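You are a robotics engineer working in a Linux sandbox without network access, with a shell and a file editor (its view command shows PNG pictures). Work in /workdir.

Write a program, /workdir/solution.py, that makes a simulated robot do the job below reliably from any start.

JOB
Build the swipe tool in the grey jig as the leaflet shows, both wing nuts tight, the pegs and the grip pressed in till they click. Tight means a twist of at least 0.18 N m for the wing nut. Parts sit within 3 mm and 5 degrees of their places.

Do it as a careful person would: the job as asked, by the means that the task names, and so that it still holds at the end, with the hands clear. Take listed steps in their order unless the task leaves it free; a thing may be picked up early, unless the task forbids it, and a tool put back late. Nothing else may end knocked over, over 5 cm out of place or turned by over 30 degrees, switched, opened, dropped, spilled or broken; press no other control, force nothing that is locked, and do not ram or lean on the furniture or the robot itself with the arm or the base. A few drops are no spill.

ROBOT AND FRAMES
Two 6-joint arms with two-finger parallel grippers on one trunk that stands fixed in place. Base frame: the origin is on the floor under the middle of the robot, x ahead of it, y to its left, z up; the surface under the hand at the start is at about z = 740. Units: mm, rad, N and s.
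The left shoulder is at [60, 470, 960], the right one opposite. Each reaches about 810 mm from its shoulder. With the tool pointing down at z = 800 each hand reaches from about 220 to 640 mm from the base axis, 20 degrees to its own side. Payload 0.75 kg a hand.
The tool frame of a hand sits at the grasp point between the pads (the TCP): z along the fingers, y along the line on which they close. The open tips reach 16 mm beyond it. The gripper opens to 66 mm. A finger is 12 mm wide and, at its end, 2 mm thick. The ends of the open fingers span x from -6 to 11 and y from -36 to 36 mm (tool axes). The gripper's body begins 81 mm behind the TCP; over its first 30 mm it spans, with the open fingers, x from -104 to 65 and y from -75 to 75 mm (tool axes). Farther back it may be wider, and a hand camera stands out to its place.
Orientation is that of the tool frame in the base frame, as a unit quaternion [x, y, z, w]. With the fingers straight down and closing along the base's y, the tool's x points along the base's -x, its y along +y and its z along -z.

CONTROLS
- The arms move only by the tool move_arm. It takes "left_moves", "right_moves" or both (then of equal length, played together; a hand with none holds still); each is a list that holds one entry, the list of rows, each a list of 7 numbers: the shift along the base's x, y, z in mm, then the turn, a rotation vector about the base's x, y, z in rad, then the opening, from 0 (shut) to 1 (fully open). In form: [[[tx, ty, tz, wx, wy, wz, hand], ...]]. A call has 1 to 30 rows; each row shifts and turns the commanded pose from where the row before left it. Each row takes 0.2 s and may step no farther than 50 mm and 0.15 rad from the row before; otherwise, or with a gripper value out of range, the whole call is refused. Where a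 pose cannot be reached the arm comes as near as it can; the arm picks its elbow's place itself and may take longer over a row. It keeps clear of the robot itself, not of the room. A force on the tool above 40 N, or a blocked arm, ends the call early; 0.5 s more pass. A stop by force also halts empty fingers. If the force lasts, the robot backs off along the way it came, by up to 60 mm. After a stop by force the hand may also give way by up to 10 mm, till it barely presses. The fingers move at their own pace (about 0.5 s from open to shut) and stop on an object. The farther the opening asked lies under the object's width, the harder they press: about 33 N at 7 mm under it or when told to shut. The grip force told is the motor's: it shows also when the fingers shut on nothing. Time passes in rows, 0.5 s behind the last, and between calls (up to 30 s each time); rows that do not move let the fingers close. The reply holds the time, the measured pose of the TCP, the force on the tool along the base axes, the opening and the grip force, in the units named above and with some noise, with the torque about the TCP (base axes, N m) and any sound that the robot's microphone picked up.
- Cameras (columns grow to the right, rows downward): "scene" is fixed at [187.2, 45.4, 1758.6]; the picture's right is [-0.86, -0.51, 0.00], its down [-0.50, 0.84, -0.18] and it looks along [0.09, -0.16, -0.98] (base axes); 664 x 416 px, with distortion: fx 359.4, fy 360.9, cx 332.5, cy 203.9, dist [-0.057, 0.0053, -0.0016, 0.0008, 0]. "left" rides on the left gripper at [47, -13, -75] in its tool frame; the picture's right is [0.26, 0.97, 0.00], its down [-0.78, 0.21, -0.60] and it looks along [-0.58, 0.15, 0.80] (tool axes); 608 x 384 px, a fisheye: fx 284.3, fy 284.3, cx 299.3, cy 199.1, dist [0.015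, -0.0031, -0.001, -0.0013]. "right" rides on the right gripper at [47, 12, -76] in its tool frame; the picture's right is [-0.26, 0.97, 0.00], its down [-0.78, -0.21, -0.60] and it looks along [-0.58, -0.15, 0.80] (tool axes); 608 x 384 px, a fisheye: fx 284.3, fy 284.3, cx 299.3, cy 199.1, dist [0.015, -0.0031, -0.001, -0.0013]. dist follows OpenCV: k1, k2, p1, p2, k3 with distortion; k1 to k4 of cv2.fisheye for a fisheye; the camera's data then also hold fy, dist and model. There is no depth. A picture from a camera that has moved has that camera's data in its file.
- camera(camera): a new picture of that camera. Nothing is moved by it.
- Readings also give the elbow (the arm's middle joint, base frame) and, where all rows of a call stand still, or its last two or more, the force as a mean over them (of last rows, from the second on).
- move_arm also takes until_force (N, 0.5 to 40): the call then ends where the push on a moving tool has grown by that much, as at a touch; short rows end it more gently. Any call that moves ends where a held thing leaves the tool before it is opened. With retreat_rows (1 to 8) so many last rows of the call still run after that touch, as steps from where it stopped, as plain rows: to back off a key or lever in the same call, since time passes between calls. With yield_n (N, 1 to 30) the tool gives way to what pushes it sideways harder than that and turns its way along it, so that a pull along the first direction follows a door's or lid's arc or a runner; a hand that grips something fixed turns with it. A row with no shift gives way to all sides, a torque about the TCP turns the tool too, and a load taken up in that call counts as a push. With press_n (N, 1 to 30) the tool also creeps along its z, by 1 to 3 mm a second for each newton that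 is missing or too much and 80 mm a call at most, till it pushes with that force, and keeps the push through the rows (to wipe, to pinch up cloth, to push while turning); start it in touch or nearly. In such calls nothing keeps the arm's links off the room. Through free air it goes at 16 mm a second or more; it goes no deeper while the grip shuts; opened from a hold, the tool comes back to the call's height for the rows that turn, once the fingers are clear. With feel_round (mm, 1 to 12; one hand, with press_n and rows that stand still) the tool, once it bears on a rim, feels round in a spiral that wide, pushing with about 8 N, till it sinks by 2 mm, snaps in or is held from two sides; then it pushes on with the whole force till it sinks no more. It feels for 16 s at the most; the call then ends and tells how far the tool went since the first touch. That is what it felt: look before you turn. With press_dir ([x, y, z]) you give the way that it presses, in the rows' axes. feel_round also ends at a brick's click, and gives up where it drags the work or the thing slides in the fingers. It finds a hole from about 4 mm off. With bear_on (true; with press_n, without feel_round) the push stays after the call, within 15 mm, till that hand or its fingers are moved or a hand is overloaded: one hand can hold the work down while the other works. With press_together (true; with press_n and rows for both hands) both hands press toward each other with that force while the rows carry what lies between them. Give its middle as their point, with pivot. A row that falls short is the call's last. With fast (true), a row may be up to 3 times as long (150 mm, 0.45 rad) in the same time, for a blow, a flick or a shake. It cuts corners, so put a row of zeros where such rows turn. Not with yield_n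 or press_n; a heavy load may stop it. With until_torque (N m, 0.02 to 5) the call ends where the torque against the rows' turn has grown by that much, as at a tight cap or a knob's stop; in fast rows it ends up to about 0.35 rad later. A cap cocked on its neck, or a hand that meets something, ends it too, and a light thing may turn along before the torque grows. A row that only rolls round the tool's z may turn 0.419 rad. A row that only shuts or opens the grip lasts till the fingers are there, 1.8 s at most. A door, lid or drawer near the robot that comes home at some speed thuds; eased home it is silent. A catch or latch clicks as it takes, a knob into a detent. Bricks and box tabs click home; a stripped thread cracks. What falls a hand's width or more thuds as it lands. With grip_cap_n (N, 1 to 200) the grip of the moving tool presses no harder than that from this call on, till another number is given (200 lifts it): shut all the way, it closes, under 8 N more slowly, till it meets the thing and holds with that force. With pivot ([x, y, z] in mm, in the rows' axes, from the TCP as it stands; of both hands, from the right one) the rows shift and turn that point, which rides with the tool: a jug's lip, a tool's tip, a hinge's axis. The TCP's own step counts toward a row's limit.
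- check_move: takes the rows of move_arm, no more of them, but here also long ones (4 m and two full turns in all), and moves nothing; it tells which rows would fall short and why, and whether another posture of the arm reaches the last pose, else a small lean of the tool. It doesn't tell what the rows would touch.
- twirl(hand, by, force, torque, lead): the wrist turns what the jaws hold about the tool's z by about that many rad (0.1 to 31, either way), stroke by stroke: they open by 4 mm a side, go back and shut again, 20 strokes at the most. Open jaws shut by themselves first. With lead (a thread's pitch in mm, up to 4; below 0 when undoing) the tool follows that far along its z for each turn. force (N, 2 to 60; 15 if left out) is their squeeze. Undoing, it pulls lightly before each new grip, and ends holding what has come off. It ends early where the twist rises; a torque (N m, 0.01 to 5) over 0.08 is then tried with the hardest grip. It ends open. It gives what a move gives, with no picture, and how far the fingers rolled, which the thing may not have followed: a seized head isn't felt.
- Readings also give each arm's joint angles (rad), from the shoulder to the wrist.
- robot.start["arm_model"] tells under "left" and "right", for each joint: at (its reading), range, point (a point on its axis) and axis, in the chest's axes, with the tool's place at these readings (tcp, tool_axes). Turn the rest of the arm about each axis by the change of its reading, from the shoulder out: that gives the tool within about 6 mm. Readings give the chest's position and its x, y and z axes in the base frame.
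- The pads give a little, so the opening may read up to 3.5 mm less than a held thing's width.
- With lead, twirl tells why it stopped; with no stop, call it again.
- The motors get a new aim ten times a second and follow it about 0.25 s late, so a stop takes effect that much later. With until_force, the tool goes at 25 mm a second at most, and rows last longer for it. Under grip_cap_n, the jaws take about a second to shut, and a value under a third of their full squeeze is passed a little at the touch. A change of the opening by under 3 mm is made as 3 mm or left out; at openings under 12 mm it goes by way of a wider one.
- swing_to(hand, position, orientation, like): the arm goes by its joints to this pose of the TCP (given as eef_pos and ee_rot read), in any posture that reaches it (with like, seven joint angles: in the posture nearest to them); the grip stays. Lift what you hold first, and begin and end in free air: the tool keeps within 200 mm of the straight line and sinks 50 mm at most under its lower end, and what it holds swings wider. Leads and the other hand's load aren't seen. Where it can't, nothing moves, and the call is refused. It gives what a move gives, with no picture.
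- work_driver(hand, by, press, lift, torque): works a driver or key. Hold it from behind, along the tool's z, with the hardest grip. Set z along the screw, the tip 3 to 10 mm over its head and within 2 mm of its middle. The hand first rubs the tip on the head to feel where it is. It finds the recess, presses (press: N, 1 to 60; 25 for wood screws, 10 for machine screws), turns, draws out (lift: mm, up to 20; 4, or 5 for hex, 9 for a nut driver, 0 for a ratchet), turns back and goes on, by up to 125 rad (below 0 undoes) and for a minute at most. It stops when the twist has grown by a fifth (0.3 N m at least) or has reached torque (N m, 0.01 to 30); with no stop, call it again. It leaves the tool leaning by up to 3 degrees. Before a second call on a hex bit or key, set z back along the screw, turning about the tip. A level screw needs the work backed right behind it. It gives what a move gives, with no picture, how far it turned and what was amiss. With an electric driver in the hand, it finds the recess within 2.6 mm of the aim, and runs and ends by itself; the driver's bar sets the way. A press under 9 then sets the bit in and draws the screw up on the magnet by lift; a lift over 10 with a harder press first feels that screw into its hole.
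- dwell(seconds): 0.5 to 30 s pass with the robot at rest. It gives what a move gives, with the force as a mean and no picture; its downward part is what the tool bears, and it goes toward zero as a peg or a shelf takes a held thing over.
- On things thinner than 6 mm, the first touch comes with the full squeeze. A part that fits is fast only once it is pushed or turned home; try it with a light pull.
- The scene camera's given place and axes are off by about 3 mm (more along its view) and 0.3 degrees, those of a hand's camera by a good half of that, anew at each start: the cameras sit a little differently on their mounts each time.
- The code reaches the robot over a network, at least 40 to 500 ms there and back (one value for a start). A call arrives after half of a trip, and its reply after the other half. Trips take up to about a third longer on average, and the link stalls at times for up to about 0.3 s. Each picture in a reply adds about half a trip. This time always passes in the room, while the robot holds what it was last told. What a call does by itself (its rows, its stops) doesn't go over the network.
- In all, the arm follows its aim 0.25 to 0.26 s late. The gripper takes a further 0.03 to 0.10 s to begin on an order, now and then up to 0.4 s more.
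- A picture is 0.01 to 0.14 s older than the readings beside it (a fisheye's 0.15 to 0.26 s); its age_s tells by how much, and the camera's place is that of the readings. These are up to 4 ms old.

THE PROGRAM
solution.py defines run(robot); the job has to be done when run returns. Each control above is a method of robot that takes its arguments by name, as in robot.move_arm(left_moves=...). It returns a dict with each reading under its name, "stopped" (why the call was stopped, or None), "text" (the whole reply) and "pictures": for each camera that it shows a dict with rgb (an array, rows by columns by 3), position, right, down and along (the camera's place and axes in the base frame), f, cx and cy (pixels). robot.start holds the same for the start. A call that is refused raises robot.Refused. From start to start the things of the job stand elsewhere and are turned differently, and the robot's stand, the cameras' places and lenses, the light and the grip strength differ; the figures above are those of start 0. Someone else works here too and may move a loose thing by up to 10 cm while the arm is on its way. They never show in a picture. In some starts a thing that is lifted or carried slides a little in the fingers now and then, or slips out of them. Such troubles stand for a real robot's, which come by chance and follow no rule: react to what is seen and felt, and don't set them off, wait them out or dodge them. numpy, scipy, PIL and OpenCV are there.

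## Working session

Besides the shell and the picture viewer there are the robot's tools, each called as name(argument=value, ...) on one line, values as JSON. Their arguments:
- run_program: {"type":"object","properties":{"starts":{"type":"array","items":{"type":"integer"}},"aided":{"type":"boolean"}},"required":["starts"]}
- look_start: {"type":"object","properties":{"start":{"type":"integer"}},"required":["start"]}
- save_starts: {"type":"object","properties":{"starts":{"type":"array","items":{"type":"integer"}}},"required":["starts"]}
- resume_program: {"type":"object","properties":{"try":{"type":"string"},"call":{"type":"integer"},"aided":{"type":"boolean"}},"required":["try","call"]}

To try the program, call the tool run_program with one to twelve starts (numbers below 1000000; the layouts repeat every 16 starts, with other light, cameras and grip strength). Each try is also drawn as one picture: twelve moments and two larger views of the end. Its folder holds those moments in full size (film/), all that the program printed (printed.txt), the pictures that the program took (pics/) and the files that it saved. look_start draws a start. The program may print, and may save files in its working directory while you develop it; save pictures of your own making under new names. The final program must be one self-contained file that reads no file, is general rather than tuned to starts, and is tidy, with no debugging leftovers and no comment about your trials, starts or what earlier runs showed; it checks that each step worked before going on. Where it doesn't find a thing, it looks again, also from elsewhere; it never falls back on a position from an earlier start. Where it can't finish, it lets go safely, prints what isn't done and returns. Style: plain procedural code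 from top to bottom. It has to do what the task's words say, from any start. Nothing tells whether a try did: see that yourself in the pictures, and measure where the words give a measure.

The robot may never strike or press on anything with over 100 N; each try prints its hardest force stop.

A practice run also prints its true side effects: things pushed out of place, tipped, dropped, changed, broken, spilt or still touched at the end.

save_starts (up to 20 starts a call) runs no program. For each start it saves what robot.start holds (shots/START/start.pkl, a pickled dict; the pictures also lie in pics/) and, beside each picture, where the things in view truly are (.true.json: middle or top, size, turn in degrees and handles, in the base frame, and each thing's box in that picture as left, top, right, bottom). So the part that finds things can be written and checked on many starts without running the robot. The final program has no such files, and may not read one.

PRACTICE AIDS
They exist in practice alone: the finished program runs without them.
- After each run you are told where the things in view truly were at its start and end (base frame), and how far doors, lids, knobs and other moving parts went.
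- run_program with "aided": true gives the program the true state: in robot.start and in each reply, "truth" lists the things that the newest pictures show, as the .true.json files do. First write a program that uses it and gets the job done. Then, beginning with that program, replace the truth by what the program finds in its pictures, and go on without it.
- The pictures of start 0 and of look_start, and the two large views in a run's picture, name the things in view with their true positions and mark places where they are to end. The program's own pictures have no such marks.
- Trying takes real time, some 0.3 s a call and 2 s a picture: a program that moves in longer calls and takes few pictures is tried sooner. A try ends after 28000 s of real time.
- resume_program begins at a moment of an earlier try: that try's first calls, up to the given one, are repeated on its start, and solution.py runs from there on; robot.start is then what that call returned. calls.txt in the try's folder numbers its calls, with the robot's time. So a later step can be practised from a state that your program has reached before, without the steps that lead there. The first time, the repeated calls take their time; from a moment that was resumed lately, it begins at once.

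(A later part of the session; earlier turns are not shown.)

```bash
cd /workdir/dev && cat src/65_plan.py src/70_carry.py src/36_parts.py
```

```text
# ---------------------------------------------------------------- planning a part's way to its seat

def hold_costs(arm, part, places, grasps, room, graze=0.0):
    """Cost of holding the part at each place by each grasp, with the fingers opened by so much room."""
    tools = places[:, None] @ grasps.poses
    openings = np.tile(np.minimum(grasps.widths + room, FULL_OPEN), len(places))
    comfort = ease(arm, tools.reshape(-1, 4, 4), openings, obstacles(part)).reshape(tools.shape[:2])
    cost = 3 / (1 + comfort.clip(0)) - 2 * comfort.clip(None, 0) + 3 * abs(tools[..., 2, 1])
    cost += 4 * (1 + tools[..., 2, 2]) ** 2
    for T in world.misses:
        cost += 4 * np.exp(-(((tools - T) * (2, 2, 2, 0.07)) ** 2).sum((2, 3)))
    return np.where(comfort > -graze, cost, np.inf)


def either_hand(part, *question):
    return np.array([hold_costs(arm, part, *question) for arm in world.arms])


def best_few(grasps, costs, count):
    """The grasps of least cost for either hand, and those costs."""
    few = costs.min((0, 1)).argsort()[:np.clip((costs.min((0, 1)) < 100).sum(), 1, count)]
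    return Record(poses=grasps.poses[few], widths=grasps.widths[few]), costs[..., few]


def grounded(kind, T):
    """An attitude as a pose that has the kind's middle over the origin, and its lowest point at zero."""
    return shift(*-apply(T, kind.middle)[:2], -apply(T, kind.points)[:, 2].min()) @ T


def staging_spots(part, attitude):
    """Free spots to lay the part down between two grasps: on the jig, or on the table round it."""
    spots = [(x, y, PLATE_TOP) for x in (-70, -100) for y in (-62, 62)] + [(x, y, JIG_FOOT) for x in (-120, -40) for y in (-170, 170)]
    if np.ptp(part.kind.points[:, 1]) > 100:
        spots.append((-90, 0, 0))
    spots = jig_pose() @ np.array([shift(*spot) @ spin(Z, yaw) for spot in spots for yaw in range(0, 360, 15)])
    places = spots @ grounded(part.kind, attitude)
    points = part.kind.shape.edges[::4, :3] @ places[:, :3, :3].swapaxes(1, 2) + places[:, None, :3, 3]
    room = distance(points + 6 * Z, obstacles(part)).min(1)
    return spots[room >= min(5, room.max())]


def staging_places(part, attitude):
    return staging_spots(part, attitude) @ grounded(part.kind, attitude)


def purchase(part, grasps):
    """For each grasp, how far the widest of what lies between the fingers is well within the pads' outline (0 to 1)."""
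    points = np.float32(part.shape.edges[::1 + len(part.shape.edges) // 400, :3])
    x, y, z = np.moveaxis((points - np.float32(grasps[:, None, :3, 3])) @ np.float32(grasps[:, :3, :3]), -1, 0)
    x0, x1 = [np.interp(z, FINGER_SECTIONS[:, 0], FINGER_SECTIONS[:, k]) for k in (1, 2)]
    inside = np.minimum(FINGERTIP[2] - z, np.minimum(x - x0, x1 - x))
    spans = np.array([np.where(inside > margin, y, -99).max(1) - np.where(inside > margin, y, 99).min(1)
                      for margin in (-3, 0, 1.5, 3)]).clip(0)
    return spans[1:].mean(0) / (spans[0] + 1e-6)


def loose_grasps(part):
    """Grasps from any side and at any depth, which leave it to the part to settle between the pads."""
    points, middle, axes = apply(part.pose, part.kind.points), apply(part.pose, part.kind.middle), part.pose[:3, :3].T
    low, top, rows = points[:, 2].min(), points[:, 2].max(), []
    for skew in range(0, 360, 10):
        heading = bearing(axes[abs(axes[:, 2]).argmin()]) + skew
        along, across = turn(Z, heading).T[:2]
        width, length = 2 * abs((points - middle) @ across).max(), np.ptp(points @ along)
        rows += [(inv(part.pose) @ reaching(middle + side * along, heading, lean, middle[2] - level), width,
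                  1.5 + abs(wrap(skew, 90)) / 25 + abs(lean) / 30 + abs(side) / 8 + (level - low) / 5 + 100 * (width > 60))
                 for lean in range(-40, 51, 10) for side in length * np.array([0, -0.2, 0.2, -0.4, 0.4])
                 for level in np.arange(low + 0.8, max(top - 7, low + 1), 3.5) if width < 60 or skew == 0]
    grasps = make_grasps(rows)
    grasps.costs += 15 * (1 - purchase(part, grasps.poses))
    return grasps


def slants(places):
    """Cost of each place's slant, against the most upright one."""
    slant = np.linalg.norm(places[:, 2, :2], axis=1, keepdims=True)
    return 40 * (slant - slant.min())


def best_place(arm, places):
    """The place that suits the way in which the arm's part now sits in the fingers."""
    grasp = make_grasps([(inv(arm.held.in_hand), arm.width, 0)])
    costs = hold_costs(arm, arm.held, places, grasp, 6, 2) + slants(places)
    if costs.min() == np.inf:
        raise Failed(f"the {arm.held.kind.name} sits badly in the fingers")
    return places[costs.argmin()]


def cheapest(costs, places, grasps, **marks):
    """The move of least cost from a table by arm, place and grasp."""
    a, place, g = np.unravel_index(costs.argmin(), costs.shape)
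    return Record(cost=costs.min(), arm=world.arms[a], place=places[place], grasp=grasps.poses[g], width=grasps.widths[g], **marks)


def plan(part, goals):
    """Next move: straight to a goal if one grasp serves for it, else to a place from where one does."""
    kind = part.kind
    start = either_hand(part, part.pose[None], kind.grasps, 10, 1) + kind.grasps.costs
    if kind is NUT_KIND and part.pose[2, 2] < 0.8:
        start += np.inf  # a lying nut rolls between the pads, so it is stood up first
    finish = either_hand(part, goals, kind.grasps, 6) + slants(goals)
    moves = [cheapest(start + finish, goals, kind.grasps, final=True, loose=False)]
    if moves[0].cost > 5:
        loose = loose_grasps(part)
        takes = [(*best_few(kind.grasps, start, 300), False),
                 (*best_few(loose, either_hand(part, part.pose[None], loose, 6, 4) + loose.costs, 80), True)]
        last, finish = best_few(kind.grasps, finish.min(1, keepdims=True) + kind.grasps.costs, 30)
        for attitude, tips, toll in ((kind.rests[0], kind.tips, 2.5), (part.pose, kind.tips[:1], 7)):
            spots = staging_spots(part, attitude)
            onward = (either_hand(part, spots @ grounded(kind, attitude), last, 10, 1) + finish).min((0, 2)).clip(0, 15)
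            for tip in tips:
                places, risk = spots @ grounded(kind, tip @ attitude), angle(tip[:3, 2], Z) / 25
                moves += [cheapest(start + either_hand(part, places, grasps, 10, 2) + onward[:, None] + risk + toll,
                                   places, grasps, final=False, loose=is_loose) for grasps, start, is_loose in takes]
    move = min(moves, key=lambda move: move.cost)
    if move.cost > 100:
        raise Failed(f"no hand can take the {kind.name} where it lies")
    return move
# ---------------------------------------------------------------- picking up and putting down

HOVER = 16.0


def scatter(T, across, up, tilt, yaw):
    """Spread of a pose as columns of own-frame twists, from its spreads in the base frame (mm, degrees)."""
    return np.kron(np.eye(2), T[:3, :3].T) * np.r_[across, across, up, np.radians([tilt, tilt, yaw])]


def doubt(T, *spreads):
    return scatter(T, *spreads) @ scatter(T, *spreads).T


def way_out(T):
    """Upwards within the plane of the pads."""
    return unit(Z - T[2, 1] * T[:3, 1])


def back_out(arm, height=35):
    T = tool(arm)
    drive(arm, line(arm, T, shift(*way_out(T) * height) @ T, 12), learn=False)


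def refit(view, shape, guess, narrow, wide):
    """Fits a shape in one view: within the narrow spread of the guess, unless it has clearly shifted farther."""
    near = judge([view], shape, fit([view], shape, guess, narrow @ narrow.T))
    far = search([view], shape, guess[None], wide, 6000)
    near.shifted, far.shifted = False, True
    apart = np.subtract(*[pixels(view, apply(found.pose, shape.edges[:, :3])) for found in (near, far)])
    return far if far.merit > 1.2 * near.merit + 0.25 and np.linalg.norm(apart, axis=1).mean() > 3.5 else near


def see_in_hand(arm):
    """Finds how the held part sits in the fingers, from the hand's own picture."""
    part, view = arm.held, look(arm)
    about_pads = adjoint(inv(part.grasped) @ shift(*PAD))
    wobble, swing = 0.15 if part.kind is NUT_KIND else 0.015, 0.1 if part.kind.long else 0.2
    found = refit(view, part.shape, view.tool @ part.grasped, about_pads * (0.7, 0.5, 0.7, 0.015, 0.04, 0.015),
                  about_pads * (2.5, 0.4, 2.5, wobble, swing, wobble))
    report_hand(part, view, found)  # DBG
    part.in_hand = inv(view.tool) @ found.pose
    if found.shifted:
        part.grasped, part.slid = part.in_hand, True


def grasp(part, move):
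    """Closes the fingers on the part, after a last look at it from just above."""
    arm, up = move.arm, way_out(part.pose @ move.grasp)
    world.misses.append(part.pose @ move.grasp)
    set_fingers(arm, move.width + (7 if move.loose else 11))
    travel(arm, shift(*up * (HOVER + 14)) @ part.pose @ move.grasp)
    land(arm, shift(*up * HOVER) @ part.pose @ move.grasp, tolerance=2, tries=2)
    view = look(arm)
    found = refit(view, part.shape, part.pose, scatter(part.pose, 0.8, 0.5, 1, 1.5), scatter(part.pose, 3, 0.3, 0.5, 4))
    report_hover(part, view, found)  # DBG
    if found.match < (0.18 if found.shifted else 0.06):
        world.blanks.append(middle(part))
        raise Failed(f"the {part.kind.name} is not where it was")
    part.pose = found.pose
    T = part.pose @ move.grasp
    land(arm, shift(*up * HOVER) @ T, tolerance=0.8, tries=4)
    afloat = np.clip(distance(apply(part.pose, part.kind.points), obstacles(part)).min(), 0, 2)
    sink(arm, (tool(arm) - T)[:3, 3] @ up + 1.5 + afloat * (not part.kind.long), 8, up)
    print('   at grasp', gap(tool(arm), T) * [1, 1, 1, 57, 57, 57])  # DBG
    width = set_fingers(arm, 0, part.kind.force, rows=7)
    print('   width', width, 'of', round(move.width, 1))  # DBG
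    if width < 1:
        world.blanks.append(middle(part))
    if width < (1 if part.kind is NUT_KIND else 10) or not move.loose and not -4.5 < width - move.width < 2:
        raise Failed(f"the fingers have not got the {part.kind.name} properly")
    world.misses.pop()
    part.grasped, part.holder, arm.held = inv(tool(arm)) @ part.pose, arm, part
    part.grasped[1, 3] = inv(move.grasp)[1, 3]
    part.in_hand, part.slid = part.grasped, False
    part.dangle = move.loose * np.linalg.norm(apply(part.in_hand, part.kind.points) - PAD, axis=1).max() * part.kind.long


def take(part, goals):
    """Picks the part up for its next move towards the goals."""
    move = plan(part, goals)
    if move.arm is not part.seen_by and locate(part, move.arm):
        move = plan(part, goals)
    report_plan(part, move)  # DBG
    grasp(part, move)
    back_out(move.arm, 35 + part.dangle)
    if not move.loose:
        see_in_hand(move.arm)
    return move


def let_go(arm):
    part = arm.held
    if part:
        part.pose, part.holder, arm.held = plain(part.kind, where(part)), None, None
    set_fingers(arm, arm.width + 11)
    back_out(arm)


def put_down(arm, place):
    part = arm.held
    T = place @ inv(part.in_hand)
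    travel(arm, raised(T, 30 + part.dangle))
    land(arm, raised(T, 10), tolerance=1.5, tries=3)
    sink(arm, (where(part) - place)[2, 3] - 1)
    feel_down(arm, 12)
    sink(arm, -2)
    print('   put', gap(where(part), place) * [1, 1, 1, 57, 57, 57])  # DBG
    let_go(arm)


def recover():
    """After a mishap: lays down what is still held, and gets the hands open and up."""
    for arm in world.arms:
        part = arm.held
        send(arm, [arm.command] * 4)
        if part and arm.width > 1 and not any(seat.kind is part.kind and engaged(part, seat) for seat in SEATS):
            try:
                back_out(arm)
                put_down(arm, best_place(arm, staging_places(part, where(part))))
            except Failed:
                let_go(arm)
        elif not arm.parked:
            let_go(arm)
def rounded(x, y, z, corner):
    """Points of a slab with rounded upright corners."""
    centres = box((x[0] + corner, x[1] - corner), (y[0] + corner, y[1] - corner), z)
    return np.vstack([circle(centre, corner * 1.01, 16) for centre in centres])


def strip_shape(x, thickness, key, crease=180):
    """Origin: on the underside, midway between the holes; the length runs along y."""
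    edges = [hull_edges(rounded(x, (-65, 65), (0, thickness), 3), 2.5, crease, key=key)]
    edges += [hole((0, STUD * s, thickness), 3.45) for s in (-1, 1)]
    return make_shape([box((x[0] + 0.9, x[1] - 0.9), (-64.1, 64.1), (0, thickness))], np.vstack(edges))


def nut_shape():
    """Origin: middle of the underside; the wings stand along y."""
    profile = ((5.5, 1.4), (13.6, 5.5), (16, 12.3), (15.1, 18), (10.1, 18), (5.5, 8.1))
    solids = [np.array([(x, y * s, z) for y, z in profile for x in (-1.4, 1.4)]) for s in (-1, 1)]
    solids.append(post(0, 0, 6.85, 0, 8.1))
    edges = [hull_edges(points, crease=70) for points in solids]
    edges += [hole((0, 0, 8.1), 3.2, (1, 0, 0)), hole((0, 0, 0), 3.2, (1, 0, 0), -Z)]
    return make_shape(solids, np.vstack(edges))


def peg_shape():
    """Origin: where the pin leaves the body; the pin points down."""
    solids = [np.vstack([post(0, 0, 7, 0, 21.5), circle((0, 0, 23.3), 6.25), circle((0, 0, 24.05), 4.4)]),
              np.vstack([post(0, 0, 2.9, -6.5, 0), circle((0, 0, -7.6), 1.9)])]
    return make_shape(solids, np.vstack([hull_edges(points, crease=70) for points in solids]))


def grip_shape():
    """Origin: middle of the underside; the length runs along x."""
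    body = np.vstack([rounded((inset - 48, 48 - inset), (inset - 13, 13 - inset), (z, 14 - z), 4 - inset)
                      for z, inset in ((-0.1, 3), (1.1, 1.1), (3, 0))])
    solids = [body, post(-32, 0, 2.7, -8, 0), post(32, 0, 2.7, -8, 0)]
    return make_shape(solids, np.vstack([hull_edges(points, 2, key=(-1.5, 0.75, 0.75)) for points in solids]))


SHEET = strip_shape((-12, 44), 2, (1, -1.2, 0.2))
RUBBER = strip_shape((-10, 10), 3, (-1, 0, 0))
BAR = strip_shape((-11, 11), 6, (0, 0, 0), 70)
NUT, PEG, GRIP = nut_shape(), peg_shape(), grip_shape()


def furniture_shape(solids, unseen=()):
    return make_shape([*solids, *unseen], np.vstack([hull_edges(points, 4, 60) for points in solids]))


def leaflet_shape():
    """Origin: middle of the board's foot; the room behind the board counts as filled."""
    edges = [edge((0, -210, 2), (0, 210, 2), -X, (-X, -X), step=4)]
    edges += [edge((0, y, 0), (0, y, 200), np.sign(y) * Y, (-X, -X), step=4) for y in (-210, 210)]
    return make_shape([box((0.5, 400), (-209.5, 209.5), (0, 335))], np.vstack(edges))


LEAFLET = leaflet_shape()
BLOCK = furniture_shape([box((-90, 90), (-62, 62), (0, 14))], [post(*p, 2.5, 14, 21) for p in box((-60, 60), (-33, 33), (0,))[:, :2]])
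REST = furniture_shape([box((-60, 60), (-82, 82), (0, 4))] + [box((43 * s, 53 * s), (-82, 82), (4, 20)) for s in (-1, 1)])
```

```bash
cd /workdir/dev && cat src/40_calib.py src/37_hand.py src/35_shapes.py src/55_survey.py src/80_nut.py
```

```text
# ---------------------------------------------------------------- calibration on the jig

LOCAL_RANGE = 1.0
LOCAL_SPREAD = np.array([0.3, 0.4, 0.5, 0.8, 0.8, 0.8]) * 1e-3
JIG_STATES, PADDLE_STATES = np.arange(48, 52), np.arange(52, 55)


def start_calibration():
    """State: per arm joint offsets, camera mount, local offsets and footing; the jig; the paddle."""
    arm = np.r_[0.03, 0.03, 0.04, 0.06, 0.06, 0.06, [1.5] * 3, [0.004] * 3, LOCAL_SPREAD, 4, 4, 3,
                0.007, 0.007, 0.001]
    world.state = np.zeros(55)
    world.covariance = np.diag(np.r_[arm, arm, 100, 100, 0.1, 1.0, 0.3, 0.3, 0.003] ** 2)


def jig_pose():
    x, y, z, yaw = world.state[JIG_STATES]
    return pose(rot(yaw * Z), (x, y, z))


def paddle_pose():
    x, y, yaw = world.state[PADDLE_STATES]
    return jig_pose() @ pose(rot(yaw * Z), (x, y, 0))


def lens_in_hand(arm):
    return arm.mount @ small(world.state[arm.states[6:12]])


def aim_view(view):
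    """Sets the view's true pose from the calibration; returns its twist per state."""
    arm = view.arm
    nominal, twists = chain(arm, view.reading + offsets(arm, view.reading))
    view.tool, twists = footing(arm) @ nominal, adjoint(footing(arm)) @ twists
    view.pose = view.tool @ lens_in_hand(arm)
    view.covers = covers(view)
    derivative = np.zeros((6, 55))
    derivative[:, arm.states] = np.c_[twists, adjoint(view.pose), twists, adjoint(shift(*arm.shoulder))]
    return derivative


def sighting(view, shape):
    """Expected pose of the jig or paddle, and its own-frame twist per state as the camera sees it."""
    derivative = -aim_view(view)
    T = jig_pose() if shape is JIG else paddle_pose()
    derivative[:, JIG_STATES] = adjoint(pose(position=jig_pose()[:3, 3]))[:, [0, 1, 2, 5]]
    if shape is PADDLE:
        derivative[:, PADDLE_STATES] = adjoint(T)[:, [0, 1, 5]]
    return T, adjoint(inv(T)) @ derivative


def absorb(view, shape, found):
    """Iterated Kalman update from a fit of the jig or paddle; far-off fits are dropped."""
    seen, before, P = inv(view.pose) @ found.pose, world.state.copy(), world.covariance
    noise = np.linalg.inv(found.information + 1e-6 * np.eye(6)) + np.diag([0.1] * 3 + [5e-4] * 3) ** 2
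    for _ in range(3):
        T, H = sighting(view, shape)
        miss = gap(inv(T) @ view.pose @ seen, np.eye(4)) + H @ (world.state - before)
        surprise = np.linalg.inv(H @ P @ H.T + noise)
        world.state = before + P @ H.T @ surprise @ miss
    accepted = miss @ surprise @ miss < 40
    view.log.append((int(found.count), round(float(found.share), 2), round(float(miss @ surprise @ miss), 1)))  # DBG
    if accepted:
        P = P - P @ H.T @ surprise @ H @ P
        world.covariance = (P + P.T) / 2
    else:
        world.state = before
    aim_view(view)
    return accepted


def calibrate(view):
    """Lets the paddle and jig in a view refine the calibration; tells whether they were seen."""
    arm, P = view.arm, world.covariance
    local = arm.states[12:18]
    fade = np.exp(-(np.linalg.norm(view.reading - arm.last_look) + 0.01) / LOCAL_RANGE)
    world.state[local] *= fade
    P[local] *= fade
    P[:, local] *= fade
    P[local, local] += (1 - fade ** 2) * LOCAL_SPREAD ** 2
    P[PADDLE_STATES, PADDLE_STATES] += np.array([0.03, 0.03, 3e-4]) ** 2
    arm.last_look, used = view.reading, False
    for shape in (PADDLE, JIG):
        T, H = sighting(view, shape)
        found = fit([view], shape, T, H @ world.covariance @ H.T + np.diag([0.5] * 3 + [0.003] * 3) ** 2, 20)
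        if found.count > 25 and found.share > 0.5:
            used |= absorb(view, shape, found)
    return used


def make_view(arm, picture):
    lens = np.r_[picture["f"], picture["fy"], picture["cx"], picture["cy"], picture["dist"]].tolist()
    view = Record(arm=arm, rgb=picture["rgb"], lens=lens, width=arm.width, reading=arm.reading)
    view.log = []  # DBG
    aim_view(view)
    return view


def look(arm):
    view = make_view(arm, world.robot.camera(camera=arm.name)["pictures"][arm.name])
    view.calibrated = arm.oriented and calibrate(view)
    keep(view)  # DBG
    return view


def unsettle_paddle():
    """Work on the paddle may have moved it in the jig."""
    world.covariance[PADDLE_STATES, PADDLE_STATES] += np.array([0.8, 0.2, 0.002]) ** 2


def pin_jig():
    """From here on the jig's place is taken as exact, and the arms are judged against it."""
    P = world.covariance
    world.covariance = P - P[:, JIG_STATES] @ np.linalg.solve(P[np.ix_(JIG_STATES, JIG_STATES)], P[JIG_STATES])
FINGER_SECTIONS = np.array([(-58, -28, 30, 6, 29), (-43, -28, 30, 5, 29), (-35, -22, 22, 4.5, 26),
                            (-20, -16, 18, 3.3, 20.5), (0, -7, 13, 1.8, 10), (15.7, -2, 9, 0.6, 2)])


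def finger_section(z, across=2):
    """Points round one finger at the depth z; y counts outwards from the opening."""
    x0, x1, y0, y1 = [np.interp(z, FINGER_SECTIONS[:, 0], column) for column in FINGER_SECTIONS.T[1:]]
    return box(np.linspace(x0, x1, across), (y0, y1), (z,))


FINGER = make_shape([np.vstack([finger_section(z) for z in depths]) for depths in ((15.7, 0, -20, -35), (-35, -43, -58))])
FINGER_POINTS = np.vstack([finger_section(z, 3) for z in (15.7, 11.5, 7, 3, -2, -8, -14, -20, -28, -36, -45, -58)])
BODY_POINTS = np.vstack([box((-22, 22), np.linspace(-75, 75, 7), (-75, -110)), box((40, 63), (-26, 0, 26), (-72, -105)),
                         box((-104, -80, -55), (-27, 27), (-100, -140)), circle((0, 0, -150), 45, 8),
                         circle((0, 0, -200), 50, 8), circle((0, 0, -245), 40, 8)])


def finger_poses(T, width):
    return [T @ np.diag([1.0, s, 1, 1]) @ shift(0, width / 2, 0) for s in (1, -1)]


def finger_covers(view):
    return [(FINGER, T, 1.2) for T in finger_poses(view.tool, view.width)]


def covers(view):
    """Everything known that can hide something in a view."""
    things = [(thing.shape, where(thing), 1) for thing in world.parts + world.furniture if thing.shape is not BACKDROP]
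    return finger_covers(view) + [(PADDLE, paddle_pose(), 1), (JIG, jig_pose(), 0)] + things
# ---------------------------------------------------------------- shapes

STUD, PEG_HOLE, GRIP_HOLES = 36.0, 82.0, (-58.0, -122.0)
STUD_TOP, PLATE_TOP, JIG_FOOT = 24.5, -9.0, -21.0


def paddle_shape():
    edges = [edge((15, -91, 0), (15, 91, 0), X), edge((-150, -8, 0), (-150, 8, 0), -X)]
    for s in (-1, 1):
        edges += [edge((-15, 16 * s, 0), (-15, 91 * s, 0), -X), edge((-11, 95 * s, 0), (11, 95 * s, 0), s * Y),
                  edge((-143, 14 * s, 0), (-17, 14 * s, 0), s * Y), hole((0, PEG_HOLE * s, -0.85), 3.35)]
    edges += [hole((x, 0, -0.85), 3.35) for x in GRIP_HOLES]
    solids = [box((-15, 15), (-95, 95), (-8, -1)), box((-150, -15), (-14, 14), (-8, -1))]
    edges = np.vstack(edges)
    edges[:, 17] = 1
    return make_shape(solids + [post(0, STUD * s, 3.5, 0, STUD_TOP) for s in (-1, 1)], edges)


def jig_shape():
    solids = [box((-168.25, 33.25), (-110.3, 110.3), (JIG_FOOT, -10.9))]
    edges = hull_edges(solids[0], 5, radius=1.75, key=(-0.4, -0.4, -0.2))
    for s in (-1, 1):
        solids += [box((-27, -15), (60 * s, 90 * s), (-8, 0)), box((-14, 14), (95 * s, 105 * s), (-8, 0)),
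                   box((-145, -125), (14 * s, 24 * s), (-8, 0))]
    return make_shape(solids, edges[edges[:, 2] > -11])


PADDLE, JIG = paddle_shape(), jig_shape()
PLATE = make_shape([box((-170, 35), (-112, 112), (JIG_FOOT, PLATE_TOP))])
# ---------------------------------------------------------------- looking round

CALIBRATION_VIEWS = ((-40, 25, 0, 200), (-90, 10, 20, 180), (-150, -30, 0, 180), (150, -25, -10, 170),
                     (80, 10, -25, 170), (10, 45, 0, 160), (0, 0, 0, 150), (-20, 25, 25, 150))
BACKDROP = make_shape([box((0, 400), (-700, 700), (0, 330))])


def nearest_arm(point):
    return min(world.arms, key=lambda arm: np.linalg.norm(point[:3] - arm.shoulder))


def look_from(arm, tools):
    """Takes a picture from the first of the tool poses that is comfortable; None if there is none."""
    set_fingers(arm, FULL_OPEN)
    fine = ease(arm, np.array(tools), arm.width, obstacles() + [(TABLE_TOP, shift(0, 0, 28))]) > 2
    for T in np.array(tools)[fine][:2]:
        if find_way(arm, T) is not None:
            travel(arm, T)
            return look(arm)
    return None


def find_jig(arm):
    """Brings the jig into two pictures, without trusting the arm's readings yet."""
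    places = [(430, 0), (430, 150 * arm.side), (560, 0), (430, -150 * arm.side), (330, 0), (560, 200 * arm.side)]
    sightings = 0
    for k, place in enumerate(places):
        point = apply(jig_pose(), (-45, 0, 0)) if world.jig_found else np.r_[place, TABLE]
        view = look_from(arm, [gaze(arm, point, facing(outward(arm, point) + 25 * (k % 2), lean), 290 - 50 * sightings)
                               for lean in (15, 25, 35)])
        if view and spot_jig(view):
            sightings += 1
            world.furniture = [Record(shape=BACKDROP, pose=jig_pose() @ shift(60, 0, JIG_FOOT) @ spin(Y, 36))]
        if sightings == 2:
            arm.oriented = True
            return
    raise Failed(f"the {arm.name} camera does not find the jig with the paddle in it")


def calibrate_arm(arm):
    """Pictures of the jig from all sides show how the arm's readings are off."""
    find_jig(arm)
    for yaw, lean, roll, distance in CALIBRATION_VIEWS:
        point = apply(jig_pose(), (-45, 0, 0))
        T = gaze(arm, point, facing(outward(arm, point) + yaw, lean, roll), distance)
        inward = unit((arm.shoulder - point) * (1, 1, 0))
        world.views += filter(None, [look_from(arm, [shift(*inward * back) @ T for back in range(0, 130, 10)])])


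def survey(centre, spacing, columns):
    """Pictures from above of a grid of points on the table, three deep and so many to each side."""
    world.layers = {}
    for arm in world.arms[::-1]:
        for column in range(-columns, columns + 1):
            for row in (-1, 0, 1)[::1 if column % 2 else -1]:
                point = np.array([centre[0] + spacing * row, centre[1] + spacing * column * arm.side, TABLE])
                if nearest_arm(point) is arm and abs(point[1]) < 600:
                    tools = [gaze(arm, point, facing(outward(arm, point), lean), 140 + 0.65 * spacing)
                             for lean in range(-15, 40, 10)]
                    world.views += filter(None, [look_from(arm, tools)])


def close_ups(arm, point, distance=115, yaws=(0, -65, 65)):
    """Pictures of a point from several sides."""
    views = [look_from(arm, [gaze(arm, point, facing(outward(arm, point) + yaw * share, lean), distance + more)
                             for more in (0, 14, 35, 70) for share in (1, 0.6, 0.3) for lean in (10, 20, 0, 30, 40, -10)])
             for yaw in yaws]
    return [view for view in views if view]
# ---------------------------------------------------------------- tightening a wing nut

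FORK_WIDE, FORK, FORK_NARROW = 24.5, 21.0, 17.8
FORK_LEAD, FORK_POINT = 44.0, FINGERTIP + Z
SNUG, TIGHT = 0.21, 0.38


def on_stud(seat, height, yaw=0):
    return paddle_pose() @ shift(*seat.place[:2, 3], height) @ spin(Z, yaw)


def fork_pose(R):
    """Tool pose of orientation R that has the half-open fingers like a fork astride a nut at the origin.
    A leaning fork sits lower and farther on, so that both fingers still meet the wings."""
    slant = R[:, 2] * (1, 1, 0)
    point = slant * (4.7 + 3.2 * (R[:, 0] @ unit(slant)) ** 2) + (9 - 4.3 * np.linalg.norm(slant)) * Z
    return pose(R, point - R @ FORK_POINT)


def orbits(part, seat):
    """For each arm and slant: fork poses all round the hand's own axis, and how far the wrist can roll on from each."""
    found, things = [], obstacles(part)
    for arm in world.arms:
        heading = outward(arm, middle(part)) - bearing(paddle_pose()[:, 0])
        for lean, aside in [(0, 0)] + [(lean, aside) for lean in range(4, 37, 4) for aside in (-30, 0, 30)]:
            grasps = np.array([fork_pose(facing(heading + aside, lean) @ roll[:3, :3]) for roll in spins(5)])
            tools = paddle_pose() @ raised(seat.place, 4) @ grasps
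            angles, fine = angles_for(arm, tools), ease(arm, tools, FORK, things) > 1.5
            onward = fine & np.roll(fine, -1) & (abs(angles - np.roll(angles, -1, 0)).max(1) < 0.3)
            found.append(Record(arm=arm, grasps=grasps, cost=2 * lean + 150 * max(0.9 - angles[:, 2].mean(), 0) ** 2,
                                spans=5 * np.array([np.r_[np.roll(onward, -k), False].argmin() for k in range(72)])))
    return found


def plan_stroke(part, options, wanted):
    """The cheapest stroke that turns the nut about as far as wanted. The lead is the angle between the closing line
    and the wings: the fingers come down between the wings, and meet them when the lead has shrunk."""
    best = Record(worth=-np.inf)
    for option in options:
        leads = (bearing(option.grasps[:, :2, 1].T) - bearing((inv(paddle_pose()) @ part.pose)[:, 1])) % 180
        progress = np.minimum(option.spans + FORK_LEAD - leads, wanted)
        worth = 80 * progress / wanted - option.cost - 0.3 * abs(leads - 85) - 25 * (option.arm is not part.seen_by)
        worth[(abs(leads - 90) > 25) | (progress < 40)] = -np.inf
        k = worth.argmax()
        if worth[k] > best.worth:
            idle = leads[k] - FORK_LEAD
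            best = Record(worth=worth[k], arm=option.arm, grasp=option.grasps[k], idle=idle, span=idle + progress[k])
    if best.worth == -np.inf:
        raise Failed("no hand can turn the wing nut any farther")
    return best


def steer(arm, joints, gain, target, roll=0.0, onward=0.0):
    """Rolls the wrist, while the joints draw the fork to a target that moves onward; returns the miss."""
    T, aim, count = tool(arm), nominal_angles(arm, arm.command), len(joints)
    here = apply(T, FORK_POINT)
    wanted = gain * (target - here) + onward + here - apply(T @ spin(Z, roll), FORK_POINT)
    aim[joints] += np.linalg.solve(jacobian(arm, here)[:count, joints], wanted[:count])
    aim[5] += np.radians(roll)
    send(arm, [nominal_pose(arm, aim)] * 3)
    report_steer(arm, target + onward, roll)  # DBG
    return apply(tool(arm), FORK_POINT) - target - onward


def set_fork(arm, T):
    """Brings the fork down to T; returns the miss. The shoulder is left to its friction, which keeps the height."""
    set_fingers(arm, FORK_WIDE)
    travel(arm, raised(T, 28))
    drive(arm, line(arm, tool(arm), raised(T, 16), 5), learn=False)
    for step in range(7):
        miss = steer(arm, [1, 3, 4], 0.6, apply(T, FORK_POINT))
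        if miss[2] < 1.2 or step > 1 and miss[2] > 6:
            break
    arm.opening = FORK
    send(arm, [nominal_pose(arm, nominal_angles(arm, arm.command) - arm.play * (0, 0.5, 0, 0, 0, 0))])
    return miss


def turn_nut(part, seat, stroke, snug):
    """One stroke, cut short when the nut is tight or the fork strays or slips; returns the highest torque and the
    nut's expected turn."""
    def target(roll):
        return apply(base @ fork_pose(stroke.grasp[:3, :3] @ turn(Z, roll)), FORK_POINT)

    arm, base, turned, torque, peak = stroke.arm, on_stud(seat, height(part, seat)), 0, 0, 0
    miss = set_fork(arm, base @ stroke.grasp)
    with suppress(Failed):
        while turned < stroke.span and np.linalg.norm(miss) < 7 and (peak < 0.25 or peak - 0.13 < torque < TIGHT):
            arm.opening, step = (FORK_NARROW, 8) if snug or peak > SNUG else (FORK, 20)
            step = min(max(step, min(stroke.idle - 10 - turned, 20)), stroke.span - turned)
            miss = steer(arm, [3, 4], 0.4, target(turned), step, target(turned + step) - target(turned))
            turned, torque = turned + step, -np.array(world.reply[arm.name + "_torque"]) @ tool(arm)[:3, 2]
            peak = max(peak, torque)
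    report_stroke(stroke, turned, torque, miss)  # DBG
    set_fingers(arm, FORK + 8)
    send(arm, [arm.command @ spin(Z, -15)])
    drive(arm, line(arm, tool(arm), tool(arm) @ shift(0, 0, -30), 10), learn=False)
    part.seen_by = arm
    return peak, max(turned - stroke.idle, 0)


def see_nut(part, seat, turned):
    """Finds how the nut stands after a turn by about so much; returns how far it has truly turned."""
    def yaw(T):
        return bearing((inv(paddle_pose()) @ T)[:, 0])

    before, level = yaw(part.pose), height(part, seat)
    unsettle_paddle()
    set_fingers(part.seen_by, 50)
    view = look(part.seen_by)
    guesses = [on_stud(seat, level - turned / 360, before - turned + more) for more in range(-36, 73, 4)]
    found = max((judge([view], NUT, fit([view], NUT, T, doubt(T, 0.5, 0.5, 0.3, 5))) for T in guesses), key=lambda found: found.merit)
    report_nut(part, view, found, turned, before)  # DBG
    part.pose = found.pose
    if found.match < 0.14 and not (locate(part, part.seen_by) and engaged(part, seat)):
        raise Failed("the wing nut is not to be seen on its stud")
    turned, seen = turned + wrap(before - yaw(part.pose) - turned, 180), height(part, seat)
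    part.pose = on_stud(seat, max(0.7 * (level - turned / 360) + 0.3 * seen, seat.place[2, 3]), yaw(part.pose))
    return turned


def tighten(part, seat):
    """Turns the nut stroke by stroke, until it is down on the bar and has stood the torque, or again and again nearly so."""
    def is_down():
        return height(part, seat) < seat.place[2, 3] + 0.8

    options, best, stalls = orbits(part, seat), SNUG * is_down(), 0
    for _ in range(40):
        torque, turned = turn_nut(part, seat, plan_stroke(part, options, 70 if best >= SNUG else 270), best >= SNUG)
        stalls = stalls + 1 if abs(see_nut(part, seat, turned)) < 15 else 0
        best = max(torque, best * (stalls > 0)) * is_down()
        if best >= TIGHT - 0.02 * min(stalls, 2):
            part.fast = True
            return
    raise Failed("the wing nut does not get tight")
```

```bash
cd /workdir/dev && cat build.py; ls . exp ../runs | head -150; cat exp/e24.py; cat exp/common.py | head -150
```

```text
import sys,glob,os,re
def resume():
    if len(sys.argv)<4: return 'RESUME = None'
    import zlib,base64
    if sys.argv[2].endswith('.pkl'): return 'RESUME = %r, %s'%(base64.b64encode(zlib.compress(open(sys.argv[2],'rb').read())).decode(),sys.argv[3])
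    folder=sorted(glob.glob('/workdir/runs/'+sys.argv[2]+'*'),key=len)[0]
    call=int(re.findall(r'== checkpoint %s call (\d+)'%sys.argv[3],open(folder+'/debug.txt').read())[-1])
    print('resume',os.path.basename(folder),'call',call)
    return 'RESUME = %r, %d'%(base64.b64encode(zlib.compress(open(folder+'/cp_%s.pkl'%sys.argv[3],'rb').read())).decode(),call)
def source(exp=None,final=False,upto='99'):
    d=os.path.dirname(os.path.abspath(__file__))
    parts=[open(f).read().strip('\n') for f in sorted(glob.glob(d+'/src/*.py')) if os.path.basename(f)[:2]<=upto]
    if not final: parts.insert(2,open(d+'/dbg.py').read())
    if exp: parts.append(resume());parts.append(open(d+'/exp/common.py').read());parts.append(open(d+'/exp/'+exp+'.py').read())
    s='\n\n\n'.join(parts)+'\n'
    if final: s=''.join(l for l in s.splitlines(True) if '# DBG' not in l)
    return s
if __name__=='__main__':
    a=sys.argv[1] if len(sys.argv)>1 else None
    s=source(None,True) if a=='final' else source(a)
    compile(s,'solution.py','exec');open('/workdir/solution.py','w').write(s);print(len(s.splitlines()),'lines')
.:
base0.py
build.py
cam.py
caselib.py
cases.py
cp_032_431.pkl
data.py
dbg.py
edge0.py
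exp
kin.py
lib.py
mkcp.py
mont.py
nut_boss_version.txt
prof.py
refnut.py
refshape.py
show.py
show2.py
simfork.py
simfork2.py
simnut.py
simplan.py
src
sub.py
t1.py
t2.py
t3.py
tneg.py
tr.py
tsearch.py
tstock.py
views_004_start15.pkl
views_004_start3.pkl

../runs:
002_start0
003_start0
004_start15
004_start3
005_start0
006_start0
007_start0
008_start0
008_start3
009_start0
010_start0
010_start3
011_start0
012_start0
012_start3
013_start0
014_start0
015_start0
016_start0
017_start0
018_start0
019_start0
020_start0
021_start0
022_start0
023_start0
024_start15
024_start3
025_start15
025_start3
026_start16
026_start17
026_start18
026_start20
026_start21
026_start22
026_start23
026_start24
026_start25
026_start26
026_start27
026_start28
027_start0
027_start3
028_start3
029_start32
029_start33
029_start34
029_start35
029_start36
029_start37
029_start40
029_start41
029_start42
029_start44
030_start41
031_start41
032_start41
033_start41
034_start48
034_start49
034_start50
034_start58
035_start64
035_start66
035_start72
035_start75
036_start74
036_start82
036_start88
036_start91
037_start91
038_start91
039_start91
040_start91
041_start91
042_start100
042_start106
042_start97
042_start98

exp:
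common.py
e10.py
e11.py
e12.py
e13.py
e14.py
e15.py
e16.py
e17.py
e18.py
e19.py
e20.py
e21.py
e22.py
e23.py
e24.py
e25.py
e26.py
e5.py
e7.py
e8.py
e9.py
full.py
probe.py
probe2.py
roll.py
snaps.py
touch.py
PROBE_TORQUE = True
@guarded
def run(robot):
    begin(robot)
    seat = [s for s in SEATS if not any(p.seat is s for p in world.parts)][0]
    for part in world.parts: part.dangle, part.slid = 0, False
    persist(fill, seat); checkpoint('nut')
class Counted:
    def __init__(self, robot, calls=0): self.r, self.calls, self.Refused, self.start = robot, calls, robot.Refused, robot.start; self.seen = {(t['name'], tuple(t.get('centre', ()))): t for t in robot.start.get('truth', [])}
    def __getattr__(self, name):
        def call(**k):
            self.calls += 1
            reply = getattr(self.r, name)(**k)
            for t in reply.get('truth', []): self.seen[t['name'], tuple(t.get('centre', ()))] = t
            if 'truth' in reply: self.truth = reply['truth']
            return reply
        return call
def checkpoint(name):
    robot = world.robot; d = {k: v for k, v in vars(world).items() if k not in ('robot', 'reply', 'views', 'layers')}
    class P(pickle.Pickler):
        def persistent_id(self, o):
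            if o is Record: return 'Record'
            if any(o is s for s in SEATS): return 'SEATS[%d]' % SEATS.index(o)
            if isinstance(o, Record) and (hasattr(o, 'solids') or hasattr(o, 'twins')):
                for k, v in globals().items():
                    if v is o and k.isupper(): return k
    with open(f'cp_{name}.pkl', 'wb') as f: P(f).dump(d)
    print(f'== checkpoint {name} call {robot.calls} t={world.reply["time_s"]} cpu={time.process_time():.0f}')
def restore(blob):
    import io
    class U(pickle.Unpickler):
        def persistent_load(self, k): return eval(k)
    vars(world).update(U(io.BytesIO(blob)).load())
def begin(robot):
    world.robot, world.jig_found, world.parts, world.furniture = Counted(robot), False, [], []; world.views = []
    debug_to_file()
    if RESUME:
        restore(zlib.decompress(base64.b64decode(RESUME[0]))); world.robot.calls = RESUME[1]; world.reply = robot.start
        return world.arms
    start_calibration()
    world.arms = [make_arm(n, i, robot.start) for i, n in enumerate(('left', 'right'))]
    return world.arms
def guarded(f):
    import traceback
    def run(robot):
        try: f(robot)
        except Exception: say(traceback.format_exc())
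        finally: dump()
    return run
KINDS={'swipe sheet': SHEET_KIND, 'rubber strip': RUBBER_KIND, 'clamp bar': BAR_KIND, 'wing nut': NUT_KIND, 'guide peg': PEG_KIND, 'teal grip': GRIP_KIND}
```

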